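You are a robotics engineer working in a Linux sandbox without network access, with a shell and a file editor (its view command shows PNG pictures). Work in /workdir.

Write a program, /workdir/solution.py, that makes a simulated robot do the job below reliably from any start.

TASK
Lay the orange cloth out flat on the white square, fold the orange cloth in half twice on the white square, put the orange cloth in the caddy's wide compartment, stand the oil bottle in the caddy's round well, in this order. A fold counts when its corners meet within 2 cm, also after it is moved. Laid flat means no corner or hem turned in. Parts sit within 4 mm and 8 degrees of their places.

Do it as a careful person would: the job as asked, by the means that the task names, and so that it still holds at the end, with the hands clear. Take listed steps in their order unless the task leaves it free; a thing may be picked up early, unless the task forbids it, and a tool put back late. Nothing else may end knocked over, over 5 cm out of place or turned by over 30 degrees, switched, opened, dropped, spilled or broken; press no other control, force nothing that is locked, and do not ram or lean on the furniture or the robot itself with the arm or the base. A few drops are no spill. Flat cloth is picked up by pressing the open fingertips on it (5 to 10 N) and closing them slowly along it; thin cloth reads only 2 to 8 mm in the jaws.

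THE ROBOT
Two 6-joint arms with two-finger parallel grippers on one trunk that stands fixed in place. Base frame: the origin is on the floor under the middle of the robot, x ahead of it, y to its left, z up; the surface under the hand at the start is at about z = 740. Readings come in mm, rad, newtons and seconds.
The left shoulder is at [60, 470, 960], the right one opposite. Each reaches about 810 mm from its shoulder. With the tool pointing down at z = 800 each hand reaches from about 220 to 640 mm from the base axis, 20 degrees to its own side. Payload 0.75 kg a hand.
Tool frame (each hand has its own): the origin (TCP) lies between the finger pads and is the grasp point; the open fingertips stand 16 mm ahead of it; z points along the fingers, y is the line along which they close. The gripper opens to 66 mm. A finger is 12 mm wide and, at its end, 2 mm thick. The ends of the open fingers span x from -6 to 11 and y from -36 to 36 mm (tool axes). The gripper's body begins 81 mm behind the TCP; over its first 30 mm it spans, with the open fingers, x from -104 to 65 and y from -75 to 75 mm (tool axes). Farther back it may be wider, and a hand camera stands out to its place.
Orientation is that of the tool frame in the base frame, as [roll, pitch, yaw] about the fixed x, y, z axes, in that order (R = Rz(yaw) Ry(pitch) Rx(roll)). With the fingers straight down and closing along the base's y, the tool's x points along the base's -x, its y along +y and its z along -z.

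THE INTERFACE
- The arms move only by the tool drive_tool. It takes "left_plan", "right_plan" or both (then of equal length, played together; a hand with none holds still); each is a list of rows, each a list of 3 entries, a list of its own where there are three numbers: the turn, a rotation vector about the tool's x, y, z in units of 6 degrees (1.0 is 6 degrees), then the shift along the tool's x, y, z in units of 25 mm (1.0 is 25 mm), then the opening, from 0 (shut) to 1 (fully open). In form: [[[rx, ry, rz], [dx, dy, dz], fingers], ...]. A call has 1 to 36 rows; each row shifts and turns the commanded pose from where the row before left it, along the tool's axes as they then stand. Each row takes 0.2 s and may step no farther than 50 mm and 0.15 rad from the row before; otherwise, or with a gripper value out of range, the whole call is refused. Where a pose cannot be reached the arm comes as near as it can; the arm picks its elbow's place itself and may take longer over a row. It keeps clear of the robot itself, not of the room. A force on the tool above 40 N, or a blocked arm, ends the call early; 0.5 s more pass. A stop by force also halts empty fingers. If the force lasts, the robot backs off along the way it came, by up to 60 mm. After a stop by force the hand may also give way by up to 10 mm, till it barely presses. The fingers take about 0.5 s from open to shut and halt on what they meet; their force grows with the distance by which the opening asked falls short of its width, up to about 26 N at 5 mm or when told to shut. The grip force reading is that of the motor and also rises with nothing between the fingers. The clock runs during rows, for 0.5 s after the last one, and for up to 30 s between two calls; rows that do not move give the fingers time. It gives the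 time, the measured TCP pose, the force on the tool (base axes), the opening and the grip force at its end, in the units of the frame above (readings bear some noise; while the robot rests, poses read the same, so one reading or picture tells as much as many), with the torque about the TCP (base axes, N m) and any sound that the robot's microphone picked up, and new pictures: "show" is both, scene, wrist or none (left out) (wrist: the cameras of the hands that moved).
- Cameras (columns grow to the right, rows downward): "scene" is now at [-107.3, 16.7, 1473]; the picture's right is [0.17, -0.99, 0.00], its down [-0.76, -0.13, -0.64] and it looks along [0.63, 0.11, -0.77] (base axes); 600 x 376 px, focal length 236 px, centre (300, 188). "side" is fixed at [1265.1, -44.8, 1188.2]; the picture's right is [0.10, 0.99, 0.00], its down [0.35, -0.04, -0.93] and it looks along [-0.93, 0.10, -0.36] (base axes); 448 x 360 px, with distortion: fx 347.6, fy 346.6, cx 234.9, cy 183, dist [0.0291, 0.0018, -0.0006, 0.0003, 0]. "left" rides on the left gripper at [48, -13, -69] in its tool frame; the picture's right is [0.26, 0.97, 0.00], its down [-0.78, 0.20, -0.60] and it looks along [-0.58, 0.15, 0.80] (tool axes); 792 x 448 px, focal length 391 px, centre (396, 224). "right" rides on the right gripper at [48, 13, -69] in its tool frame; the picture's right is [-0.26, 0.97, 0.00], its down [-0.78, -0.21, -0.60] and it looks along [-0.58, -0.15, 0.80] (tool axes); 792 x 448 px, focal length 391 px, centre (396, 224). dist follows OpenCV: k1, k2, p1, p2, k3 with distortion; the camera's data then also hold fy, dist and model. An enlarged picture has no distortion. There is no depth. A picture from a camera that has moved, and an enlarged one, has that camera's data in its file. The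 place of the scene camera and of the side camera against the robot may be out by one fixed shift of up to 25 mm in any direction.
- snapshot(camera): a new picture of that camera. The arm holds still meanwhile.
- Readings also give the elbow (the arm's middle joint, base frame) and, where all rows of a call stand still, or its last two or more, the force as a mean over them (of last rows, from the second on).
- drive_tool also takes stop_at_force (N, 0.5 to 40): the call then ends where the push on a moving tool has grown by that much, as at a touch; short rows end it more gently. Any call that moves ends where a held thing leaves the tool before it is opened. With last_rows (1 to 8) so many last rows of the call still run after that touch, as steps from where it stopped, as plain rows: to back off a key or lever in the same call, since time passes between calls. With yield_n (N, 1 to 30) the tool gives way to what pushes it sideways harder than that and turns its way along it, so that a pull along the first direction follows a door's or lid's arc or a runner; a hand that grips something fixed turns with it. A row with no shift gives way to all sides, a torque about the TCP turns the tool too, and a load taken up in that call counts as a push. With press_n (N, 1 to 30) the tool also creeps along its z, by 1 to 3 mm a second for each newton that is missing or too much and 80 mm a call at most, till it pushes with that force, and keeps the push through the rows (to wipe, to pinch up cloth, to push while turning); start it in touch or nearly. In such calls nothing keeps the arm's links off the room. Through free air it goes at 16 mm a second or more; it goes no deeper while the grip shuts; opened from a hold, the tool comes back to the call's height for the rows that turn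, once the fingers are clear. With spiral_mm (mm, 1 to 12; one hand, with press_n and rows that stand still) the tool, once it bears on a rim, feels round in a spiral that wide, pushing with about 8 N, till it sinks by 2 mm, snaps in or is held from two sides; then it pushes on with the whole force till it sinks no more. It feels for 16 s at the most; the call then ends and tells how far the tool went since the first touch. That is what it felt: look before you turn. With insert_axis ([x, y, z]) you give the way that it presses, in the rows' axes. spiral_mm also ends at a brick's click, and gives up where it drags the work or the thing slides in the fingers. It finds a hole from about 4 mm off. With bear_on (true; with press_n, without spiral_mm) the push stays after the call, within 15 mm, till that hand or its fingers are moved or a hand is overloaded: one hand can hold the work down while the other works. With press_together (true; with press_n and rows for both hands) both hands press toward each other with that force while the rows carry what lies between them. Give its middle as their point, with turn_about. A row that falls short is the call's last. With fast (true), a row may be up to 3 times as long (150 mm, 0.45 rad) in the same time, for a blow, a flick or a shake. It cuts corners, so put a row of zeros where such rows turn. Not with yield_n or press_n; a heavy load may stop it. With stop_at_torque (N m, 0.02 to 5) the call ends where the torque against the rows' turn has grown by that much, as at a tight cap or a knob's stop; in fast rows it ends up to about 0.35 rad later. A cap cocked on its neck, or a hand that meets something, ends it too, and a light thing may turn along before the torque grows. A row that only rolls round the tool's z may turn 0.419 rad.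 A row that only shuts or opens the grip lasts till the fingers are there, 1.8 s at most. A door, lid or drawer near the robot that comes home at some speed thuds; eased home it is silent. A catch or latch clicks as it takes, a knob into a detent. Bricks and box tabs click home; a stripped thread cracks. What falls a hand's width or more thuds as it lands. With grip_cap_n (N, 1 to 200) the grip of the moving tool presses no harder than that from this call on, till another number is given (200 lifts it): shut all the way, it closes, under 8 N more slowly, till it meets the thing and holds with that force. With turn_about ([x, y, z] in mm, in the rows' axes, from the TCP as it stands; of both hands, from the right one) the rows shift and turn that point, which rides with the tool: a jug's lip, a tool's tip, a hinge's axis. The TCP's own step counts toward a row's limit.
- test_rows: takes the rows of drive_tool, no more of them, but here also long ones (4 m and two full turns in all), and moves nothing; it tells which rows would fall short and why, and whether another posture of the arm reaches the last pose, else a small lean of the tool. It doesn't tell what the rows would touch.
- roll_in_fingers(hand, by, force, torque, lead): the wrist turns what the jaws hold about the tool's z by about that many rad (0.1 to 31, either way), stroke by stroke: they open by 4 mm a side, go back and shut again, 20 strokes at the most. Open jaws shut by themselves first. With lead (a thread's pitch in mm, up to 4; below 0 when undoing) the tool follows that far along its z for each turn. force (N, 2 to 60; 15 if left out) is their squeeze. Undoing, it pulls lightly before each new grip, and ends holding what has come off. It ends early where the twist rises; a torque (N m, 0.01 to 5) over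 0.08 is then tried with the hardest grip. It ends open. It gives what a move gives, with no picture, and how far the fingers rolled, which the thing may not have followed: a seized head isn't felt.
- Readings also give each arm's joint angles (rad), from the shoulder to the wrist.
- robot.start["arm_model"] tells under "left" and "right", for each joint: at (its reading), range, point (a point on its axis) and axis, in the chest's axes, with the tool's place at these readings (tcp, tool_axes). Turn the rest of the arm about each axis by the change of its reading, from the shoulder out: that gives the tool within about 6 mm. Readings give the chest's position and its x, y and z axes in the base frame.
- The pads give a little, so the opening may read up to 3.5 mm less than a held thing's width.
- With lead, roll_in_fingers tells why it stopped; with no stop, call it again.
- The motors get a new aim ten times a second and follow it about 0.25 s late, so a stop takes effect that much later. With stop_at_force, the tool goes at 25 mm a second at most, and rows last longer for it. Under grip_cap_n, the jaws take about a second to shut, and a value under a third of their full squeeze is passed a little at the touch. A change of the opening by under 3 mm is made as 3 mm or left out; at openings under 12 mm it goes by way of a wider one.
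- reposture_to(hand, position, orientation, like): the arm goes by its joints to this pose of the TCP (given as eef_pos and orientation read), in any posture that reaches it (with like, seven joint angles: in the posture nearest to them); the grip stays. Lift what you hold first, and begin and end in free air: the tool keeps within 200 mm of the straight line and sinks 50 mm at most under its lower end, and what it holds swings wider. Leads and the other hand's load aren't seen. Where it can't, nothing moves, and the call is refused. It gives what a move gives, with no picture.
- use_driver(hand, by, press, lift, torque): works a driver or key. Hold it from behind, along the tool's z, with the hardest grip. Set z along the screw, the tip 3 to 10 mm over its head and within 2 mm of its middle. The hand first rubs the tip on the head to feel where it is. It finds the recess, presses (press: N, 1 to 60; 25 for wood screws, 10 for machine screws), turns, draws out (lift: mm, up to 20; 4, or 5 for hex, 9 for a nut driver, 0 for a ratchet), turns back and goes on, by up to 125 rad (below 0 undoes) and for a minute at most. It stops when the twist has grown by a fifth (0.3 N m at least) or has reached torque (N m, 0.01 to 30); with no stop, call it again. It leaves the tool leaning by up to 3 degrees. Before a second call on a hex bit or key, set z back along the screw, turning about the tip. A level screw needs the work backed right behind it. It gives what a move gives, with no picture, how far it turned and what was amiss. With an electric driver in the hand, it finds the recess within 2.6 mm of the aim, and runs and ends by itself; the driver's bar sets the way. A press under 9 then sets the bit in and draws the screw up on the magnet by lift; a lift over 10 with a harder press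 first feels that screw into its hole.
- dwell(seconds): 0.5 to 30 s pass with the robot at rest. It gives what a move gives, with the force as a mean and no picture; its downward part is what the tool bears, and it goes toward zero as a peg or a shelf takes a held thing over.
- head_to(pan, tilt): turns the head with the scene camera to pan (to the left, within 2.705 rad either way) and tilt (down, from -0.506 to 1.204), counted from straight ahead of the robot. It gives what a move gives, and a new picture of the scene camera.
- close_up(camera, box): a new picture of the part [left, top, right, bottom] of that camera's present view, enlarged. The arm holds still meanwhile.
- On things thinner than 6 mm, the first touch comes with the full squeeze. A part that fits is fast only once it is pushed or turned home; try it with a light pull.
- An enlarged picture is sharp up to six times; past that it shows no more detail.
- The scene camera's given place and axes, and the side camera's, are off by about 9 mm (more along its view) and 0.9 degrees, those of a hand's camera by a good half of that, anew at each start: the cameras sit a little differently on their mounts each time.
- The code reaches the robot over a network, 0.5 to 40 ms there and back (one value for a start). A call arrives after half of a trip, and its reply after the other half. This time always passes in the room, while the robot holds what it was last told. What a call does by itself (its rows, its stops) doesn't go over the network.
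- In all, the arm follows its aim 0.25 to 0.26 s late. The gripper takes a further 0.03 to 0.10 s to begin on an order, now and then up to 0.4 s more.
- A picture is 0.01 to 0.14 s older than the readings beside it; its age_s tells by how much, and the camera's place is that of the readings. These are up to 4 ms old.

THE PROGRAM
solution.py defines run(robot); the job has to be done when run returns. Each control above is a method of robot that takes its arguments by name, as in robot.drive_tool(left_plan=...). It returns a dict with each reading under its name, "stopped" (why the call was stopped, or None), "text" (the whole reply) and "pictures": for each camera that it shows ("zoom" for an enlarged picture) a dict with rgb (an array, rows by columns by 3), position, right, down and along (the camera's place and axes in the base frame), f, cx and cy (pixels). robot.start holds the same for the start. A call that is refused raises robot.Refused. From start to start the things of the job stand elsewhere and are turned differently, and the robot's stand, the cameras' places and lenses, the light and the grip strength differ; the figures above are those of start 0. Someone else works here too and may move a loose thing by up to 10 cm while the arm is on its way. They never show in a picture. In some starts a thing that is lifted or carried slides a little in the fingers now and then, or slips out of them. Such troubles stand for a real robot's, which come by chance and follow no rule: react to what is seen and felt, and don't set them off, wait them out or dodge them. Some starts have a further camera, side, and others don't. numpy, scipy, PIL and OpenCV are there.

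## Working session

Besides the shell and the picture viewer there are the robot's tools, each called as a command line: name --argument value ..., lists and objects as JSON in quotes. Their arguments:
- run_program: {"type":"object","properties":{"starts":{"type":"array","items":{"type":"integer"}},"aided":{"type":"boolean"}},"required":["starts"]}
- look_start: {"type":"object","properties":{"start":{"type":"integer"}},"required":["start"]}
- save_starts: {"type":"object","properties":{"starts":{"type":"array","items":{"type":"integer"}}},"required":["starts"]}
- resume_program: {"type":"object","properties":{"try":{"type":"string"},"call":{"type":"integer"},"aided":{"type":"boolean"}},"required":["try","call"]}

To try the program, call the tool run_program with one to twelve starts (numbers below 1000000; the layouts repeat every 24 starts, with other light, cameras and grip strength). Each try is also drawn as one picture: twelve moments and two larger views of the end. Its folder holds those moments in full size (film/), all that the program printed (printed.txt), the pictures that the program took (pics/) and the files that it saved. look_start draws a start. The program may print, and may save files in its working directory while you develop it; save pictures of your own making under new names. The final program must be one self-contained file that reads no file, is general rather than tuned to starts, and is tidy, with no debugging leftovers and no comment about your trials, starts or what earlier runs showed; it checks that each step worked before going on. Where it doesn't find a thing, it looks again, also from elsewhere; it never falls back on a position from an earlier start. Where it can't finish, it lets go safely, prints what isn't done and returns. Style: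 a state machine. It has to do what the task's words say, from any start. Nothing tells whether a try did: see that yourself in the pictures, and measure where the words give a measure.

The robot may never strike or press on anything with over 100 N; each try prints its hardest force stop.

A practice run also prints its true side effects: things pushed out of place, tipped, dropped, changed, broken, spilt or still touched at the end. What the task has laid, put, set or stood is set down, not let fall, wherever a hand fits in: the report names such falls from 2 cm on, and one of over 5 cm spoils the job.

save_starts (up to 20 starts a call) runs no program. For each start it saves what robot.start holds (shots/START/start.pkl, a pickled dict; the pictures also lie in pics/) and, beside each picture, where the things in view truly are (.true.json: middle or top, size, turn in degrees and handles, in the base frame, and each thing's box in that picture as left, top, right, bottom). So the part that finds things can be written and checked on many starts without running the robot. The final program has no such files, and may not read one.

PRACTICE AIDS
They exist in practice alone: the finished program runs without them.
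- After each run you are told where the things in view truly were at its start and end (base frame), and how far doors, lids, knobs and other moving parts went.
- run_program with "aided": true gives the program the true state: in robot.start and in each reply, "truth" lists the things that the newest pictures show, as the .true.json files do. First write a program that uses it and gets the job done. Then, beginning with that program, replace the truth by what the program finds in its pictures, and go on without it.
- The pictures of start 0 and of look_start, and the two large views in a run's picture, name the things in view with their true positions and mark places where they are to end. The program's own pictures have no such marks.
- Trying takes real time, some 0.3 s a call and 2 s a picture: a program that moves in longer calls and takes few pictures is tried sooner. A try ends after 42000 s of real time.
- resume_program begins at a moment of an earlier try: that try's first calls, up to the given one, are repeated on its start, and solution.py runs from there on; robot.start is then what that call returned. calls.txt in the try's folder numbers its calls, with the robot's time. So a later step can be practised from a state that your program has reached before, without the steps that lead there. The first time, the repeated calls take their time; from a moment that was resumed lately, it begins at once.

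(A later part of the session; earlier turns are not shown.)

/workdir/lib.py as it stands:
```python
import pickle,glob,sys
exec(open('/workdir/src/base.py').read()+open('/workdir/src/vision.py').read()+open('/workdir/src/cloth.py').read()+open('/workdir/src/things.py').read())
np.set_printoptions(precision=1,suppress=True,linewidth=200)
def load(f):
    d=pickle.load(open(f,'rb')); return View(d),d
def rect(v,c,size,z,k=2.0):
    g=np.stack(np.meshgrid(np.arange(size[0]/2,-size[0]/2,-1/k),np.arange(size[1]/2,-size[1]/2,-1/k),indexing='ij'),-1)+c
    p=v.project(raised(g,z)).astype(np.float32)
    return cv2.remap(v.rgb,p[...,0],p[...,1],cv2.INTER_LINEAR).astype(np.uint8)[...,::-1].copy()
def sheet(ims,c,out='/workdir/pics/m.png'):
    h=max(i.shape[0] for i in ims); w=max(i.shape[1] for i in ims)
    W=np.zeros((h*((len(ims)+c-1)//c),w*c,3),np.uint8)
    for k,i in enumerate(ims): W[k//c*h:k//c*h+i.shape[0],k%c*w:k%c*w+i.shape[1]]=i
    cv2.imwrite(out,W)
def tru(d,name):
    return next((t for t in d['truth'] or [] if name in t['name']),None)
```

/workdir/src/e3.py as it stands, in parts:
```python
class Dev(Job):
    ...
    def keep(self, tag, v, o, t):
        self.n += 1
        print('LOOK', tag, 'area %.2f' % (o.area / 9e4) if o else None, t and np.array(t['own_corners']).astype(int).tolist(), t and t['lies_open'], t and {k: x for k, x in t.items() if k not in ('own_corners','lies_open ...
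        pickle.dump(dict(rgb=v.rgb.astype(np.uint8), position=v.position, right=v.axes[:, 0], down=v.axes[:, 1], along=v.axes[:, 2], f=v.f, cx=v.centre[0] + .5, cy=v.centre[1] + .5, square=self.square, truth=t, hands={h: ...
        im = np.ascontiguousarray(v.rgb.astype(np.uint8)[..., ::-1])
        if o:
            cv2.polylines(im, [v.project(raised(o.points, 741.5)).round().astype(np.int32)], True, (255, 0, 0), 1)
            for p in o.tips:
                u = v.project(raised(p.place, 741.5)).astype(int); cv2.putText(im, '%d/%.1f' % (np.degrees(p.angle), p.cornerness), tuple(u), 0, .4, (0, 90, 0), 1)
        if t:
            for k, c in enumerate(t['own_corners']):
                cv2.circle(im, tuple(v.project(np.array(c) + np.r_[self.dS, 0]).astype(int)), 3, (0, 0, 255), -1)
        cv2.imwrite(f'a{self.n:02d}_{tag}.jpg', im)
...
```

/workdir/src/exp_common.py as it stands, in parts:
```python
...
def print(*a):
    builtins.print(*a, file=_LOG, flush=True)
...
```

run_program --starts '[0,2,4,5,8,10,11,12,13,15,17,21]' --aided true

```text
start 0: the program ran to its end; ended at 52 s after 45 calls; force stops 0; side effects: none; picture: runs/014_start0/film.png
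truly, at the start (base frame, mm): orange cloth middle [434.0, -340.0, 761.0], its own corners [[487.0, -353.0, 741.0], [456.0, -250.0, 741.0], [454.0, -362.0, 773.0], [384.0, -446.0, 742.0]], 22% lying open; white square top [450.0, 60.0, 740.0], turned -90.0 degrees; caddy's wide compartment top [425.0, 390.0, 746.0], turned -90.0 degrees; brown oil bottle middle [402.0, 564.0, 797.0], turned -81.0 degrees; wooden care caddy middle [450.0, 390.0, 760.0], turned -90.0 degrees
truly, at the end (base frame, mm): orange cloth middle [434.0, -340.0, 761.0], its own corners [[487.0, -353.0, 741.0], [456.0, -250.0, 741.0], [454.0, -362.0, 773.0], [384.0, -446.0, 742.0]], 22% lying open; white square top [450.0, 60.0, 740.0], turned -90.0 degrees; caddy's wide compartment top [425.0, 390.0, 746.0], turned -90.0 degrees; brown oil bottle middle [552.0, 391.0, 803.0], turned -108.0 degrees; wooden care caddy middle [450.0, 390.0, 760.0], turned -90.0 degrees

start 2: the program ran to its end; ended at 51 s after 45 calls; force stops 0; side effects: none; picture: runs/014_start2/film.png
truly, at the start (base frame, mm): orange cloth middle [557.0, -337.0, 762.0], its own corners [[597.0, -345.0, 741.0], [550.0, -238.0, 741.0], [620.0, -320.0, 768.0], [531.0, -443.0, 741.0]], 19% lying open; white square top [550.0, 60.0, 740.0], turned -90.0 degrees; caddy's wide compartment top [525.0, 390.0, 746.0], turned -90.0 degrees; brown oil bottle middle [515.0, 556.0, 797.0], turned -88.0 degrees
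truly, at the end (base frame, mm): orange cloth middle [557.0, -337.0, 762.0], its own corners [[597.0, -345.0, 741.0], [550.0, -238.0, 741.0], [620.0, -320.0, 768.0], [531.0, -443.0, 741.0]], 19% lying open; white square top [550.0, 60.0, 740.0], turned -90.0 degrees; caddy's wide compartment top [525.0, 390.0, 746.0], turned -90.0 degrees; brown oil bottle middle [653.0, 391.0, 803.0], turned -106.0 degrees

start 4: the program ran to its end; ended at 45 s after 34 calls; force stops 0; side effects: none; picture: runs/014_start4/film.png
truly, at the start (base frame, mm): orange cloth middle [479.0, -332.0, 763.0], its own corners [[532.0, -323.0, 741.0], [464.0, -260.0, 741.0], [529.0, -320.0, 780.0], [444.0, -459.0, 741.0]], 20% lying open; white square top [450.0, 10.0, 740.0], turned -90.0 degrees; caddy's wide compartment top [425.0, 340.0, 746.0], turned -90.0 degrees; brown oil bottle middle [432.0, 479.0, 797.0], turned -87.0 degrees; wooden care caddy middle [450.0, 340.0, 760.0], turned -90.0 degrees
truly, at the end (base frame, mm): orange cloth middle [479.0, -332.0, 763.0], its own corners [[532.0, -323.0, 741.0], [464.0, -260.0, 741.0], [529.0, -320.0, 780.0], [444.0, -459.0, 741.0]], 20% lying open; white square top [450.0, 10.0, 740.0], turned -90.0 degrees; caddy's wide compartment top [425.0, 340.0, 746.0], turned -90.0 degrees; brown oil bottle middle [465.0, 476.0, 760.0], turned -78.0 degrees; wooden care caddy middle [450.0, 340.0, 760.0], turned -90.0 degrees

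start 5: the program ran to its end; ended at 51 s after 45 calls; force stops 0; side effects: none; picture: runs/014_start5/film.png
truly, at the start (base frame, mm): orange cloth middle [519.0, -290.0, 761.0], its own corners [[554.0, -300.0, 741.0], [524.0, -194.0, 744.0], [572.0, -290.0, 769.0], [472.0, -413.0, 741.0]], 21% lying open; white square top [500.0, 110.0, 740.0], turned -90.0 degrees; caddy's wide compartment top [475.0, 440.0, 746.0], turned -90.0 degrees; brown oil bottle middle [514.0, 602.0, 797.0], turned -68.0 degrees; wooden care caddy middle [500.0, 440.0, 760.0], turned -90.0 degrees
truly, at the end (base frame, mm): orange cloth middle [519.0, -290.0, 761.0], its own corners [[554.0, -300.0, 741.0], [524.0, -194.0, 744.0], [572.0, -290.0, 769.0], [472.0, -413.0, 741.0]], 21% lying open; white square top [500.0, 110.0, 740.0], turned -90.0 degrees; caddy's wide compartment top [475.0, 440.0, 746.0], turned -90.0 degrees; brown oil bottle middle [602.0, 441.0, 803.0], turned -87.0 degrees; wooden care caddy middle [500.0, 440.0, 760.0], turned -90.0 degrees

start 8: the program ran to its end; ended at 110 s after 118 calls; force stops 0; side effects: none; picture: runs/014_start8/film.png
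truly, at the start (base frame, mm): orange cloth middle [425.0, -413.0, 761.0], its own corners [[472.0, -408.0, 741.0], [423.0, -323.0, 741.0], [482.0, -367.0, 764.0], [349.0, -492.0, 742.0]], 20% lying open; white square top [400.0, 10.0, 740.0], turned -90.0 degrees; caddy's wide compartment top [375.0, 340.0, 746.0], turned -90.0 degrees; brown oil bottle middle [348.0, 506.0, 797.0], turned -120.0 degrees; wooden care caddy middle [400.0, 340.0, 760.0], turned -90.0 degrees
truly, at the end (base frame, mm): orange cloth middle [425.0, -413.0, 761.0], its own corners [[472.0, -408.0, 741.0], [423.0, -323.0, 741.0], [482.0, -367.0, 764.0], [349.0, -492.0, 742.0]], 20% lying open; white square top [400.0, 10.0, 740.0], turned -90.0 degrees; caddy's wide compartment top [375.0, 340.0, 746.0], turned -90.0 degrees; brown oil bottle middle [436.0, 159.0, 760.0], turned -180.0 degrees; wooden care caddy middle [400.0, 340.0, 760.0], turned -90.0 degrees

start 10: the program ran to its end; ended at 122 s after 81 calls; force stops 0; side effects: ck oil is still touched; picture: runs/014_start10/film.png
truly, at the start (base frame, mm): orange cloth middle [535.0, -362.0, 762.0], its own corners [[576.0, -358.0, 741.0], [517.0, -273.0, 741.0], [608.0, -326.0, 783.0], [471.0, -487.0, 741.0]], 22% lying open; white square top [600.0, 10.0, 740.0], turned -90.0 degrees; caddy's wide compartment top [575.0, 340.0, 746.0], turned -90.0 degrees; brown oil bottle middle [597.0, 520.0, 797.0], turned -93.0 degrees
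truly, at the end (base frame, mm): orange cloth middle [535.0, -362.0, 762.0], its own corners [[576.0, -358.0, 741.0], [517.0, -273.0, 741.0], [608.0, -326.0, 783.0], [471.0, -487.0, 741.0]], 22% lying open; white square top [600.0, 10.0, 740.0], turned -90.0 degrees; caddy's wide compartment top [575.0, 340.0, 746.0], turned -90.0 degrees; brown oil bottle middle [704.0, 339.0, 804.0], turned -108.0 degrees; wooden care caddy middle [600.0, 340.0, 760.0], turned -90.0 degrees

start 11: the program ran to its end; ended at 122 s after 81 calls; force stops 0; side effects: ck oil is still touched; picture: runs/014_start11/film.png
truly, at the start (base frame, mm): orange cloth middle [500.0, -407.0, 759.0], its own corners [[553.0, -402.0, 741.0], [499.0, -300.0, 741.0], [449.0, -411.0, 776.0], [479.0, -518.0, 741.0]], 26% lying open; white square top [500.0, -90.0, 740.0], turned -90.0 degrees; caddy's wide compartment top [475.0, 240.0, 746.0], turned -90.0 degrees; brown oil bottle middle [464.0, 423.0, 797.0], turned -123.0 degrees
truly, at the end (base frame, mm): orange cloth middle [500.0, -407.0, 759.0], its own corners [[553.0, -402.0, 741.0], [499.0, -300.0, 741.0], [449.0, -411.0, 776.0], [479.0, -518.0, 741.0]], 26% lying open; white square top [500.0, -90.0, 740.0], turned -90.0 degrees; caddy's wide compartment top [474.0, 240.0, 746.0], turned -90.0 degrees; brown oil bottle middle [602.0, 240.0, 803.0], turned -138.0 degrees; wooden care caddy middle [499.0, 240.0, 760.0], turned -90.0 degrees

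start 12: the program ran to its end; ended at 67 s after 53 calls; force stops 0; side effects: none; picture: runs/014_start12/film.png
truly, at the start (base frame, mm): orange cloth middle [587.0, -316.0, 760.0], its own corners [[631.0, -327.0, 741.0], [594.0, -217.0, 741.0], [642.0, -306.0, 763.0], [489.0, -402.0, 741.0]], 22% lying open; white square top [600.0, 10.0, 740.0], turned -90.0 degrees; caddy's wide compartment top [575.0, 340.0, 746.0], turned -90.0 degrees; brown oil bottle middle [567.0, 528.0, 797.0], turned -84.0 degrees
truly, at the end (base frame, mm): orange cloth middle [587.0, -316.0, 760.0], its own corners [[631.0, -327.0, 741.0], [594.0, -217.0, 741.0], [642.0, -306.0, 763.0], [489.0, -402.0, 741.0]], 22% lying open; white square top [600.0, 10.0, 740.0], turned -90.0 degrees; caddy's wide compartment top [575.0, 340.0, 746.0], turned -90.0 degrees; brown oil bottle middle [702.0, 341.0, 803.0], turned -102.0 degrees

start 13: the program ran to its end; ended at 51 s after 45 calls; force stops 0; side effects: none; picture: runs/014_start13/film.png
truly, at the start (base frame, mm): orange cloth middle [493.0, -355.0, 760.0], its own corners [[526.0, -351.0, 741.0], [468.0, -251.0, 741.0], [531.0, -281.0, 757.0], [457.0, -427.0, 773.0]], 24% lying open; white square top [550.0, 10.0, 740.0], turned -90.0 degrees; caddy's wide compartment top [525.0, 340.0, 746.0], turned -90.0 degrees; brown oil bottle middle [532.0, 502.0, 797.0], turned -74.0 degrees; wooden care caddy middle [550.0, 340.0, 760.0], turned -90.0 degrees
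truly, at the end (base frame, mm): orange cloth middle [493.0, -355.0, 760.0], its own corners [[526.0, -351.0, 741.0], [468.0, -251.0, 741.0], [531.0, -281.0, 757.0], [457.0, -427.0, 773.0]], 24% lying open; white square top [550.0, 10.0, 740.0], turned -90.0 degrees; caddy's wide compartment top [526.0, 340.0, 746.0], turned -90.0 degrees; brown oil bottle middle [653.0, 341.0, 803.0], turned -91.0 degrees

start 15: the program ran to its end; ended at 112 s after 81 calls; force stops 0; side effects: ck oil is still touched; picture: runs/014_start15/film.png
truly, at the start (base frame, mm): orange cloth middle [441.0, -340.0, 759.0], its own corners [[483.0, -342.0, 741.0], [428.0, -242.0, 741.0], [504.0, -328.0, 779.0], [363.0, -446.0, 741.0]], 21% lying open; white square top [400.0, 10.0, 740.0], turned -90.0 degrees; caddy's wide compartment top [375.0, 340.0, 746.0], turned -90.0 degrees; brown oil bottle middle [386.0, 507.0, 797.0], turned -117.0 degrees; wooden care caddy middle [400.0, 340.0, 760.0], turned -90.0 degrees
truly, at the end (base frame, mm): orange cloth middle [441.0, -340.0, 759.0], its own corners [[483.0, -342.0, 741.0], [428.0, -242.0, 741.0], [504.0, -328.0, 779.0], [363.0, -446.0, 741.0]], 21% lying open; white square top [400.0, 10.0, 740.0], turned -90.0 degrees; caddy's wide compartment top [375.0, 340.0, 746.0], turned -90.0 degrees; brown oil bottle middle [502.0, 340.0, 803.0], turned -140.0 degrees; wooden care caddy middle [400.0, 340.0, 760.0], turned -90.0 degrees

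start 17: the program ran to its end; ended at 117 s after 81 calls; force stops 0; side effects: ck oil is still touched; picture: runs/014_start17/film.png
truly, at the start (base frame, mm): orange cloth middle [538.0, -324.0, 764.0], its own corners [[587.0, -335.0, 741.0], [550.0, -237.0, 742.0], [578.0, -316.0, 785.0], [541.0, -432.0, 741.0]], 20% lying open; white square top [500.0, 10.0, 740.0], turned -90.0 degrees; caddy's wide compartment top [475.0, 340.0, 746.0], turned -90.0 degrees; brown oil bottle middle [453.0, 524.0, 797.0], turned -104.0 degrees
truly, at the end (base frame, mm): orange cloth middle [538.0, -324.0, 764.0], its own corners [[587.0, -335.0, 741.0], [550.0, -237.0, 742.0], [578.0, -316.0, 785.0], [541.0, -432.0, 741.0]], 20% lying open; white square top [500.0, 10.0, 740.0], turned -90.0 degrees; caddy's wide compartment top [475.0, 340.0, 746.0], turned -90.0 degrees; brown oil bottle middle [603.0, 341.0, 803.0], turned -124.0 degrees; wooden care caddy middle [500.0, 340.0, 760.0], turned -90.0 degrees

start 21: the program ran to its end; ended at 108 s after 81 calls; force stops 0; side effects: ck oil is still touched; picture: runs/014_start21/film.png
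truly, at the start (base frame, mm): orange cloth middle [429.0, -349.0, 761.0], its own corners [[471.0, -359.0, 741.0], [425.0, -254.0, 741.0], [488.0, -318.0, 756.0], [384.0, -457.0, 743.0]], 19% lying open; white square top [400.0, 10.0, 740.0], turned -90.0 degrees; caddy's wide compartment top [375.0, 340.0, 746.0], turned -90.0 degrees; brown oil bottle middle [368.0, 504.0, 797.0], turned -94.0 degrees; wooden care caddy middle [400.0, 340.0, 760.0], turned -90.0 degrees
truly, at the end (base frame, mm): orange cloth middle [429.0, -349.0, 761.0], its own corners [[471.0, -359.0, 741.0], [425.0, -254.0, 741.0], [488.0, -318.0, 756.0], [384.0, -457.0, 743.0]], 19% lying open; white square top [400.0, 10.0, 740.0], turned -90.0 degrees; caddy's wide compartment top [375.0, 340.0, 746.0], turned -90.0 degrees; brown oil bottle middle [503.0, 340.0, 803.0], turned -116.0 degrees; wooden care caddy middle [400.0, 340.0, 760.0], turned -90.0 degrees
```

```bash
cd /workdir; for s in 0 4 8 10 11 12; do echo "== $s"; grep -v "STATE\|^cal" runs/014_start$s/log.txt | cut -c1-200 | head -24; done
```

```text
== 0
dS [5.1 4.1] 0.012985728783033588
## take_bottle 20.4
grip [12.9  0.  57.6] 0.18 [0.3 0.4] [ 0.6 -0.4 -1.1] 37.6
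## carry_bottle 33.4
## insert_bottle 37.8
hover  t=37.8 miss[-1.9 -2.9 -0.6] F[-12.1   1.9  -0.8] w37.6 foot[-2.  -2.9 17.4] true[-1.5 -3.  93. ] 0 caddy[  0. 330.] -90.0
lean   t=39.1 miss[-0.8 -1.8 -1.2] F[11.8 -1.7 -5.4] w37.6 foot[ 1.9 -2.2 10.7] true[-13.5   0.   84. ] 17 caddy[  0. 330.] -90.0
dip    t=40.6 miss[-0.6 -1.4  0.5] F[ 7.6 -1.  -1.3] w37.6 foot[-1.   0.4  0.5] true[-15.5   3.   74. ] 17 caddy[  0. 330.] -90.0
right  t=42.5 miss[-1.9 -0.8  0.1] F[-11.6   2.6  -1.2] w37.6 foot[-1.3  1.  -9.7] true[-0.5  1.  66. ] 0 caddy[  0. 330.] -90.0
down   t=43.9 miss[-0.7 -1.2  1.2] F[1.7 0.3 7.5] w37.6 foot[ -0.2   0.6 -32.6] true[ 0.5  1.  43. ] 0 caddy[  0. 330.] -90.0
## leave_bottle 43.9
## take_bottle 47.2
## take_bottle 49.5
END None 51.0
end    t=51.0 miss[ 0.3 -0.3  3.7] F[ 4.5  2.  -1.8] w65.5 foot[-319.6  179.8  196.1] true[ 0.5  1.  43. ] 0 caddy[  0. 330.] -90.0
== 4
dS [ 1.8 -0.8] 0.00159371283813366
## take_bottle 20.6
grip [11.9  0.  59.4] 0.18 [ 1.  -1.7] [-1.  -0.9  0.6] 37.4
## carry_bottle 33.4
  STOP drive_tool stopped in row 5 (left hand): the held thing left the tool; the commanded pose is now the measured one []
## leave_bottle 37.5
## take_bottle 40.6
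## take_bottle 42.8
END None 44.3
end    t=44.3 miss[0.1 1.6 4.2] F[6.  3.2 1.7] w66.0 foot[-272.8  268.9  194.5] true[-86.5 136.    0. ] 90 caddy[  0. 330.] -90.0
== 8
dS [ 2.6 -2.5] -0.0011570466523696333
## take_bottle 21.7
grip [12.7  0.  58.7] 0.18 [-0.5  2.1] [-0.1 -0.1  0.1] 37.3
## carry_bottle 34.5
## insert_bottle 39.2
hover  t=39.2 miss[-2.6 -1.8 -0.5] F[-9.8  2.6 -1. ] w37.3 foot[-3.  -1.6 17.5] true[-2.5 -1.  96. ] 1 caddy[  0. 330.] -90.0
lean   t=40.5 miss[-1.7 -1.5 -0.8] F[ 8.9 -3.8 -4.7] w37.3 foot[ 0.7 -2.4 11. ] true[-15.5   3.   87. ] 17 caddy[  0. 330.] -90.0
dip    t=41.9 miss[-0.2 -0.3  1.3] F[ 3.4 -2.3  0.3] w37.3 foot[0.4 1.6 1. ] true[-15.5   6.   77. ] 17 caddy[  0. 330.] -90.0
right  t=43.9 miss[-1.5 -0.3 -0.2] F[-10.2   2.8  -0.5] w37.0 foot[  0.2   1.  -10.4] true[ 0.5  2.  68. ] 0 caddy[  0. 330.] -90.0
down   t=45.3 miss[-0.8 -0.3  0.9] F[ 1.9 -0.4  3.1] w37.0 foot[  0.5   1.3 -33.3] true[ 0.5  2.  45. ] 0 caddy[  0. 330.] -90.0
## leave_bottle 45.3
## take_bottle 48.3
grip [14.2  0.  58.4] 0.18 [-22.5 -28.2] [ 1.2 -0.8  0. ] 37.3
## carry_bottle 59.1
## insert_bottle 62.5
hover  t=62.5 miss[-1.4 -1.2 -1.9] F[10.1 -6.7 -3.8] w37.3 foot[-1.6 -1.1 16.1] true[ -73.5 -106.    99. ] 0 caddy[  0. 330.] -90.0
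lean   t=63.7 miss[-1.  -1.3 -0.3] F[ 7.4 -5.9 -4.8] w37.3 foot[ 0.9 -2.6 11.4] true[-85.5 -98.   91. ] 16 caddy[  0. 330.] -90.0
dip    t=65.2 miss[-0.   0.4  0.8] F[-1.6  2.1  3.7] w37.3 foot[-0.4  2.4 -0.1] true[-87.5 -93.   80. ] 17 caddy[  0. 330.] -90.0
right  t=67.4 miss[2.5 0.  5.9] F[-8.8  5.   7.3] w37.3 foot[ 4.4  1.  -4.9] true[ -68.5 -103.    77. ] 2 caddy[  0. 330.] -90.0
down   t=68.8 miss[11.1 -9.3 27.7] F[-6.1  2.3 31. ] w37.6 foot[ 15.5 -10.   -7.1] true[ -61.5 -112.    77. ] 6 caddy[  0. 330.] -90.0
## insert_bottle 70.5
hover  t=70.5 miss[-1.2  0.3 -2.1] F[ 1.5 -1.1 -7. ] w37.3 foot[ 1.3  0.2 12.2] true[ -73.5 -102.    97. ] 5 caddy[  0. 330.] -90.0
lean   t=71.9 miss[-0.7  0.6  0.2] F[ 9.5 -4.8 -5.2] w37.3 foot[ 1.5 -0.8 12. ] true[-89.5 -93.   94. ] 13 caddy[  0. 330.] -90.0
dip    t=73.3 miss[-0.6 -0.4  0.2] F[-0.5 -1.3  1.9] w37.3 foot[-1.2 -0.2 -1.3] true[-91.5 -92.   81. ] 13 caddy[  0. 330.] -90.0
== 10
dS [-0.5  0.1] 0.002360910723388382
## take_bottle 19.0
grip [26.8 -0.  53.6] 0.44 [ 2.1 -2. ] [-0.4  0.2 -0.1] 37.4
## carry_bottle 32.0
## insert_bottle 36.1
hover  t=36.1 miss[-4.1 -1.9 -1. ] F[-21.3   3.9   0.3] w37.4 foot[-4.6 -1.8 17. ] true[-3.5 -2.  94. ] 0 caddy[  0. 330.] -90.0
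lean   t=37.3 miss[-1.8 -0.7 -3.8] F[17.5 -2.6 -6.3] w37.4 foot[ 0.5 -1.1  7.9] true[-14.5   2.   83. ] 17 caddy[  0. 330.] -90.0
dip    t=38.6 miss[ 0.4 -0.6 -0.2] F[ 7.7 -1.5 -1.7] w37.4 foot[0.8 0.4 1.6] true[-15.5   3.   76. ] 17 caddy[  0. 330.] -90.0
right  t=40.6 miss[-1.6  0.1 -1.8] F[-21.3   4.1  -0.2] w37.4 foot[-0.5  0.8 -9.8] true[ 1.5  1.  67. ] 0 caddy[ -1. 330.] -90.0
down   t=41.9 miss[-0.9  0.6 -0. ] F[ 3.  -0.3  3.3] w37.4 foot[  0.7   1.4 -32. ] true[ 1.5  1.  45. ] 0 caddy[  0. 330.] -90.0
## leave_bottle 41.9
## take_bottle 45.2
## take_bottle 52.7
## take_bottle 60.4
## take_bottle 68.1
## take_bottle 75.8
## take_bottle 83.5
## take_bottle 91.2
## take_bottle 98.9
## take_bottle 106.5
## take_bottle 114.2
END <bound method Job.take_bottle of <<run_path>.Dev object at 0x7fb35e598590>> 121.9
end    t=121.9 miss[ 3.7 -0.6  9.1] F[-11.3   2.1   8.4] w66.1 foot[-20.2   4.3  29.4] true[ 2.5 -1.  44. ] 3 caddy[  0. 330.] -90.0
== 11
dS [-0.4 -1.1] 0.0026783378859609294
## take_bottle 19.6
grip [14.5 -0.  60.5] 0.18 [ 1.3 -0.5] [1.1 0.7 2.1] 37.6
## carry_bottle 32.8
## insert_bottle 37.2
hover  t=37.2 miss[-2.  -0.4  0.9] F[-11.2   4.2  -0.2] w37.6 foot[-2.5 -0.2 18.9] true[-1.5  0.  96. ] 1 caddy[  0. 330.] -90.0
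lean   t=38.3 miss[-0.5 -0.5 -1.1] F[13.4 -6.5 -4.4] w37.6 foot[ 1.7 -1.6 10.6] true[-12.5   5.   87. ] 16 caddy[  0. 330.] -90.0
dip    t=39.7 miss[-0.4 -0.2  0.1] F[16.2 -6.6 -4.7] w37.6 foot[-0.8  0.8  0.1] true[-15.5   7.   76. ] 17 caddy[  0. 330.] -90.0
right  t=41.9 miss[-2.1  0.6 -1.2] F[-15.6   6.6  -1.3] w37.6 foot[ -1.5   1.1 -11.1] true[ 0.5  1.  66. ] 0 caddy[ -1. 330.] -90.0
down   t=43.2 miss[-0.9  0.5 -0.6] F[-0.2 -0.5  4.9] w37.6 foot[ -0.1   0.9 -34.5] true[ 1.5  1.  43. ] 0 caddy[ -1. 330.] -90.0
## leave_bottle 43.2
## take_bottle 46.1
## take_bottle 53.5
## take_bottle 61.1
## take_bottle 68.8
## take_bottle 76.4
## take_bottle 84.0
## take_bottle 91.6
## take_bottle 99.3
## take_bottle 107.0
## take_bottle 114.6
END <bound method Job.take_bottle of <<run_path>.Dev object at 0x7ff9167ec590>> 122.3
end    t=122.3 miss[-1.8 -4.7  2.6] F[ 0.7 -0.2  3.7] w65.6 foot[-32.6   6.6  18.8] true[ 1.5  0.  43. ] 0 caddy[ -1. 330.] -90.0
== 12
dS [-3.2 -5.4] -0.007509888792459777
## take_bottle 19.7
grip [29.5 -0.  53.2] 0.46 [-1.   0.2] [0.6 0.7 0.8] 38.0
## carry_bottle 33.0
## insert_bottle 37.2
hover  t=37.2 miss[-1.8 -1.4 -2.4] F[-17.2   4.2  -1. ] w38.0 foot[-1.8 -1.5 15.6] true[ 1.5 -1.  93. ] 0 caddy[  0. 330.] -90.0
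lean   t=38.4 miss[-1.4 -1.1 -5.1] F[14.5 -3.6 -6.4] w38.0 foot[-0.1 -1.6  6.4] true[-12.5   2.   82. ] 16 caddy[  0. 330.] -90.0
dip    t=39.7 miss[-0.1 -0.1 -1.4] F[ 6.8 -1.3 -2.5] w38.0 foot[-1.4  1.7  0.1] true[-13.5   4.   76. ] 15 caddy[  0. 330.] -90.0
right  t=41.9 miss[-2.  -0.4 -2. ] F[-18.3   4.1  -0.9] w38.0 foot[ -0.9   0.7 -10. ] true[ 2.5  1.  67. ] 1 caddy[  0. 330.] -90.0
down   t=43.2 miss[-1.7  0.6 -1. ] F[-1.1  0.3  3. ] w38.0 foot[ -0.7   1.7 -33. ] true[ 2.5  1.  44. ] 2 caddy[  0. 330.] -90.0
## leave_bottle 43.2
## take_bottle 46.7
## take_bottle 49.6
## take_bottle 55.7
## take_bottle 63.4
END None 66.5
end    t=66.5 miss[ 1.8  1.5 -0.9] F[5.  3.8 0.7] w65.7 foot[-492.3  237.9  195.8] trueNone 0 caddyNone None
```

```bash
cd /workdir; python3 - <<'P'
from lib import *
ims=[]
for s in (0,4,8,10,11,12,15,17,21):
    v,d=load(f'runs/014_start{s}/b_final.pkl'); im=v.rgb.astype(np.uint8)[...,::-1].copy(); cv2.putText(im,str(s),(3,14),0,.5,(0,255,255),1); ims.append(im)
fs=sorted(glob.glob('runs/014_start4/film/*')); print(fs)
for f in fs[8:11]: ims.append(cv2.resize(cv2.imread(f),(470,300)))
sheet(ims,4)
P
tail -8 runs/014_start4/calls.txt
```

```text
['runs/014_start4/film/00_0s.png', 'runs/014_start4/film/01_5s.png', 'runs/014_start4/film/02_5s.png', 'runs/014_start4/film/03_11s.png', 'runs/014_start4/film/04_16s.png', 'runs/014_start4/film/05_24s.png', 'runs/014_start4/film/06_24s.png', 'runs/014_start4/film/07_30s.png', 'runs/014_start4/film/08_36s.png', 'runs/014_start4/film/09_41s.png', 'runs/014_start4/film/10_41s.png', 'runs/014_start4/film/11_45s.png']
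27 39.1 s drive_tool
28 40.6 s drive_tool
29 42.8 s drive_tool
30 42.8 s close_up
31 44.3 s drive_tool
32 44.3 s close_up
33 44.9 s close_up
34 44.9 s close_up
```

View /workdir/pics/m.png

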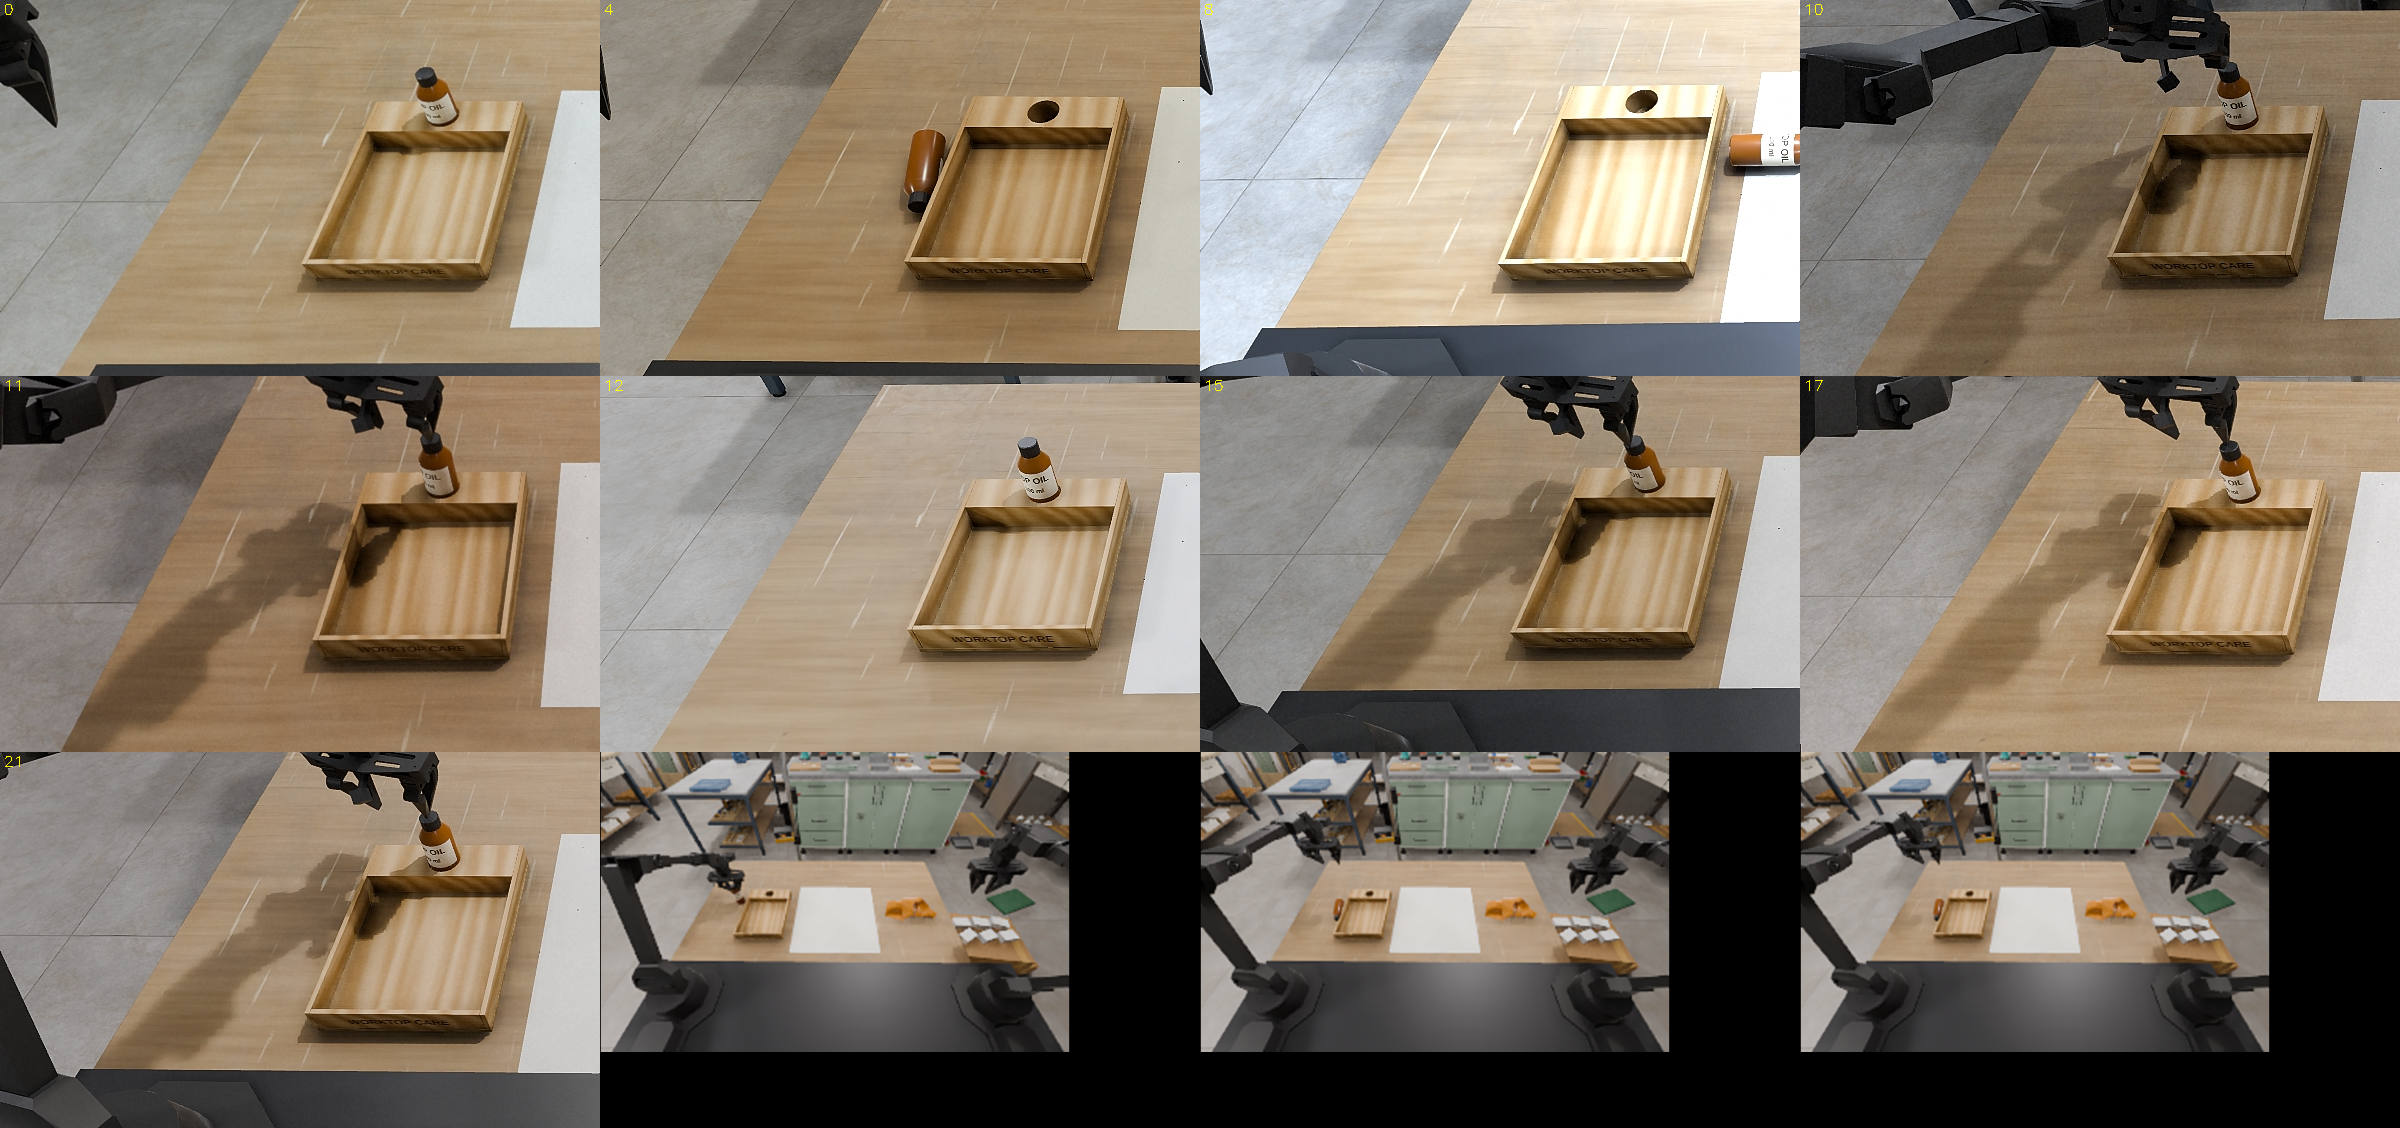

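```bash
cd /workdir; for s in 007_start2 007_start10 008_start10; do echo $s; grep -h "LOOK\|^##\|STATE\|^dS" runs/$s/log.txt | cut -c1-150 | head -30; done; cat runs/009_start10/calls.txt | head -3; cat src/r6.py
```

```text
007_start2
dS [-4.6  1.7] 0.004980436474819767
STATE {'square': [545.380546705117, 61.749846220663585], 'yaw': 0.004980436474819767, 'dS': [-4.619453294882987, 1.749846220663585], 'offsets': {'left
LOOK free area 0.23 [[597, -345, 741], [550, -238, 741], [620, -320, 768], [531, -443, 741]] 0.19 {'top_z': 790.0}
LOOK hang None [[388, 264, 972], [397, 171, 1204], [327, 220, 917], [414, 109, 805]] 0.15 {'top_z': 1211.0}
LOOK shaken None [[465, 171, 959], [399, 168, 1207], [377, 113, 919], [399, 108, 809]] 0.14 {'top_z': 1215.0}
LOOK held area 0.64 [[529, -219, 741], [405, -355, 752], [406, -158, 741], [360, 36, 741]] 0.65 {'top_z': 780.0}
LOOK tri None [[404, -23, 820], [399, -176, 1042], [382, 53, 874], [365, 188, 1025]] 0.25 {'top_z': 1050.0}
LOOK trishaken None [[384, -19, 809], [399, -171, 1030], [367, 63, 868], [359, 138, 1033]] 0.25 {'top_z': 1048.0}
LOOK held area 0.61 [[393, -38, 750], [599, -175, 748], [443, 54, 743], [578, 209, 759]] 0.55 {'top_z': 770.0}
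LOOK spread None [[405, -67, 741], [607, -169, 810], [440, 32, 742], [555, 199, 759]] 0.54 {'top_z': 819.0}
LOOK free area 0.40 [[599, -94, 744], [331, -57, 761], [584, -144, 741], [575, 29, 745]] 0.39 {'top_z': 773.0}
LOOK hang None [[419, 176, 1186], [314, 169, 947], [338, 265, 848], [351, 138, 981]] 0.15 {'top_z': 1210.0}
LOOK shaken None [[423, 182, 1188], [331, 165, 942], [355, 223, 835], [364, 117, 981]] 0.12 {'top_z': 1210.0}
LOOK held area 0.37 [[432, -331, 741], [330, -105, 746], [434, 27, 741], [341, -217, 742]] 0.39 {'top_z': 798.0}
LOOK tri None [[406, -145, 1010], [374, 77, 927], [352, 146, 1022], [376, -26, 858]] 0.16 {'top_z': 1067.0}
LOOK trishaken None [[404, -140, 1003], [388, 71, 908], [351, 150, 1019], [357, -20, 859]] 0.14 {'top_z': 1061.0}
LOOK held area 0.50 [[630, -141, 741], [477, 89, 743], [589, 221, 743], [412, -4, 742]] 0.49 {'top_z': 772.0}
LOOK spread None [[708, -49, 1053], [695, -52, 850], [706, 146, 787], [686, 173, 1078]] 0.1 {'top_z': 1083.0}
LOOK free area 0.82 [[346, -75, 741], [565, -96, 742], [584, 185, 741], [289, 170, 743]] 0.8 {'top_z': 781.0}
LOOK spread None [[718, -51, 1052], [701, -67, 781], [710, 228, 795], [704, 197, 1086]] 0.09 {'top_z': 1089.0}
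LOOK free area 1.01 [[302, -108, 751], [582, -111, 741], [605, 195, 741], [313, 201, 741]] 0.97 {'top_z': 755.0}
LOOK spread None [[683, -87, 1082], [702, -79, 813], [769, 214, 806], [683, 217, 1065]] 0.19 {'top_z': 1089.0}
LOOK end area 0.99 [[301, -81, 751], [577, -89, 741], [608, 216, 741], [314, 217, 748]] 0.96 {'top_z': 753.0}
007_start10
dS [0.1 0.1] 0.0028959131871883165
STATE {'square': [600.078384178691, 10.10974270362375], 'yaw': 0.0028959131871883165, 'dS': [0.07838417869095338, 0.10974270362375016], 'offsets': {'l
LOOK free area 0.24 [[576, -358, 741], [517, -273, 741], [608, -326, 783], [471, -487, 741]] 0.22 {'top_z': 803.0}
LOOK hang None [[409, 122, 947], [413, 233, 819], [373, 226, 946], [395, 153, 1197]] 0.13 {'top_z': 1215.0}
LOOK shaken None [[420, 116, 948], [412, 251, 821], [380, 233, 950], [396, 156, 1198]] 0.16 {'top_z': 1216.0}
LOOK held area 0.48 [[429, -160, 741], [400, 10, 741], [365, -269, 741], [400, -367, 742]] 0.47 {'top_z': 770.0}
LOOK tri None [[416, 37, 845], [355, 169, 1028], [357, -4, 837], [394, -166, 1032]] 0.24 {'top_z': 1049.0}
LOOK trishaken None [[430, 51, 843], [350, 168, 1030], [374, 0, 828], [398, -162, 1026]] 0.22 {'top_z': 1048.0}
LOOK held area 0.55 [[413, 44, 741], [570, 216, 747], [392, 26, 741], [596, -159, 741]] 0.5 {'top_z': 769.0}
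LOOK held area 0.54 [[415, 40, 741], [568, 209, 744], [393, 23, 741], [597, -160, 741]] 0.49 {'top_z': 771.0}
LOOK held area 0.54 [[415, 35, 741], [563, 207, 743], [390, 17, 741], [597, -160, 741]] 0.49 {'top_z': 772.0}
LOOK held area 0.54 [[415, 33, 741], [562, 206, 741], [388, 16, 741], [597, -161, 741]] 0.5 {'top_z': 773.0}
LOOK held area 0.54 [[413, 30, 741], [560, 205, 741], [385, 11, 741], [597, -161, 741]] 0.49 {'top_z': 774.0}
LOOK held area 0.54 [[411, 25, 741], [555, 204, 741], [383, 6, 741], [597, -161, 741]] 0.49 {'top_z': 774.0}
LOOK held area 0.54 [[406, 19, 741], [547, 204, 741], [379, -2, 741], [597, -161, 740]] 0.49 {'top_z': 775.0}
LOOK spread None [[729, -139, 787], [683, 143, 772], [698, 137, 1067], [702, -118, 1049]] 0.16 {'top_z': 1079.0}
LOOK free area 1.00 [[617, -135, 750], [612, 161, 741], [311, 141, 741], [322, -135, 741]] 0.97 {'top_z': 758.0}
LOOK spread None [[298, -119, 1079], [307, 139, 1061], [293, 158, 780], [306, -127, 783]] 0.11 {'top_z': 1079.0}
LOOK free area 1.01 [[726, -131, 746], [721, 149, 741], [428, 166, 741], [425, -124, 741]] 0.98 {'top_z': 753.0}
LOOK end area 1.02 [[721, -135, 746], [720, 151, 741], [421, 165, 741], [425, -120, 741]] 0.98 {'top_z': 754.0}
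008_start10
dS [-0.3  0.3] 0.0015275039621959487
STATE {'square': [599.7493163240329, 10.288559826758632], 'yaw': 0.0015275039621959487, 'dS': [-0.2506836759671387, 0.28855982675863245], 'offsets': {
## survey 13.2
LOOK survey area 0.23 [[576, -358, 741], [517, -273, 741], [608, -326, 783], [471, -487, 741]] 0.22 {'top_z': 803.0}
## take_tip 13.2
LOOK take_tip area 0.25 [[576, -358, 741], [517, -273, 741], [608, -326, 783], [471, -487, 741]] 0.22 {'top_z': 803.0}
## take_tail 32.9
LOOK take_tail area 0.46 [[478, -185, 741], [357, -75, 752], [343, -154, 741], [493, -361, 742]] 0.42 {'top_z': 777.0}
## take_apex 48.2
LOOK take_apex area 0.58 [[562, 34, 741], [640, 147, 754], [467, 13, 741], [672, -172, 741]] 0.53 {'top_z': 772.0}
## survey 66.6
LOOK survey area 0.91 [[607, -122, 753], [581, 171, 741], [317, 109, 741], [326, -125, 741]] 0.89 {'top_z': 765.0}
## take_hem 66.6
## survey 84.4
LOOK survey area 0.99 [[704, -123, 753], [720, 155, 741], [441, 193, 741], [416, -97, 744]] 0.96 {'top_z': 754.0}
LOOK trial area 0.94 [[678, -134, 753], [715, 150, 741], [440, 194, 741], [418, -92, 741]] 0.91 {'top_z': 758.0}
LOOK trial area 0.71 [[656, -117, 753], [672, 173, 741], [476, 187, 741], [456, -95, 744]] 0.69 {'top_z': 775.0}
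## take_hem 118.6
## survey 134.4
LOOK survey area 0.81 [[495, -191, 750], [581, 88, 741], [320, 156, 744], [313, -116, 743]] 0.79 {'top_z': 777.0}
## take_hem 134.4
## survey 152.5
LOOK survey area 0.96 [[709, -121, 744], [706, 143, 741], [445, 182, 743], [437, -112, 743]] 0.92 {'top_z': 760.0}
LOOK trial area 0.99 [[713, -132, 749], [712, 146, 741], [437, 174, 742], [424, -122, 745]] 0.95 {'top_z': 758.0}
LOOK trial area 0.99 [[710, -132, 750], [713, 146, 742], [430, 175, 748], [421, -112, 744]] 0.96 {'top_z': 756.0}
## take_hem 193.9
## survey 213.6
LOOK survey area 0.80 [[543, -185, 750], [600, 96, 743], [313, 122, 750], [340, -78, 748]] 0.78 {'top_z': 766.0}
## take_hem 213.6
## survey 231.0
1 2.2 s drive_tool
2 7.7 s dwell
3 13.2 s dwell

def savev(J, tag, v, **k):
    pickle.dump(dict(rgb=v.rgb.astype(np.uint8), position=v.position, right=v.axes[:, 0], down=v.axes[:, 1], along=v.axes[:, 2], f=v.f, cx=v.centre[0] + .5, cy=v.centre[1] + .5, square=J.square, dS=J.dS, truth=J.robot.seen.get('truth'), hands={h: (*J.arms.pose(h), J.arms.width(h)) for h in HANDS}, **k), open(f'{tag}.pkl', 'wb'))

def run(robot):
    J = begin(robot); A = J.arms; S = J.square
    C = S + [0, 330]; B = np.array(truth(robot.start, 'brown oil bottle')['centre'])[:2] + J.dS
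    A.move({'left': [(np.array([330, 60, 1050.]), attitude(-0.6), 66)], 'right': [(np.array([340, -470, 1010.]), attitude())]})
    savev(J, 'c_scene', J.eyes.scene(raised(rectangle(S + [0, 400], (480, 520)), 780)))
    savev(J, 'c_caddy', J.eyes.scene(raised(rectangle(C, (330, 280)), 770)))
    savev(J, 'c_bottle', J.eyes.scene(np.vstack([raised(rectangle(B, 90), 740), raised(rectangle(B, 90), 860)])))
    for tag, P, z, yaw in (('over', C + [-20, 60], 1050, 0), ('well', C + [100, 0], 900, 0), ('bot', B, 930, 0)):
        P = np.array([max(P[0], 300), P[1]])
        A.move({'left': [(raised(P, z), attitude(radial('left', P)), 66)]}); A.rest(['left'], show='wrist')
        savev(J, 'w_' + tag, J.eyes.wrist('left'))
    J.park()
    g = 1.0 if S[1] > -20 else -1.0; far, near = ('left', 'right') if g > 0 else ('right', 'left')
    y = np.clip(g * 60, S[1] - 40, S[1] + 40); xf = max(S[0] - 50, 490)
    tf = next(t for t in np.arange(0, .8, .01) if extension(far, np.array([xf, y, 745]), attitude(0, t)) < 583)
    for tn, gap in ((0.75, 150), (0.75, 128), (0.6, 128), (0.45, 128)):
        P = {far: (np.array([xf, y, 0]), attitude(0, tf)), near: (np.array([xf - gap, y, 0]), attitude(0, tn))}
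        if gap == 150: A.move({h: [(P[h][0] + [0, SIDE[h] * 160, 860], P[h][1], 50)] for h in HANDS})
        ok = A.move({h: [(P[h][0] + 765 * UP, P[h][1], 50)] for h in HANDS}, speed=120)
        print('GEO', tf, tn, gap, ok, [l for l in A.last['text'].split('\n') if 'hand' in l and ':' in l][:3], {h: round(extension(h, P[h][0] + 765 * UP, P[h][1])) for h in HANDS}); J.note('geo')
        savev(J, f'g_{tn}_{gap}', J.eyes.scene(np.vstack([raised(rectangle(np.array([xf - 60, y]), 250), 740), raised(rectangle(np.array([xf - 60, y]), 250), 980)])))
        if 'side' in robot.start['pictures']:
            cam = robot.start['pictures']['side']; r = zoom(robot, 'side', cam, np.array([xf - 60, y, 860]), 200); cv2.imwrite(f'side_{tn}_{gap}.jpg', r['pictures']['zoom']['rgb'][..., ::-1])
        if not ok: break
    for h in HANDS:
        savev(J, 'w_geo_' + h, View(robot.snapshot(camera=h)['pictures'][h]))
    A.move({h: [(P[h][0] + [0, SIDE[h] * 160, 860],)] for h in HANDS})
```

```bash
cd /workdir; python3 - <<'P'
from lib import *
fs=['008_start2/v05','008_start2/v07','008_start2/v09','008_start2/v10','008_start10/v05','008_start10/v06','008_start10/v10','008_start10/v15','008_start8/v17','008_start8/v20']
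fs=[glob.glob(f'runs/{f}*')[0] for f in fs]+[sorted(glob.glob(f'runs/007_start{s}/v*.pkl'))[-1] for s in (2,10)]
ims=[]
for f in fs:
    v,d=load(f); C=np.array(d['truth']['own_corners'])[:,:2]+d['dS']; im=rect(v,C.mean(0),(360,360),741,1.3)
    cv2.putText(im,f[5:24]+' %.2f'%d['truth']['lies_open'],(3,12),0,.45,(255,0,0),1)
    for c in C: cv2.circle(im,(int((180-(c[1]-C.mean(0)[1]))*1.3),int((180-(c[0]-C.mean(0)[0]))*1.3)),2,(0,0,255),-1)
    ims.append(im)
sheet(ims,4)
P
```

```text
(no output)
```

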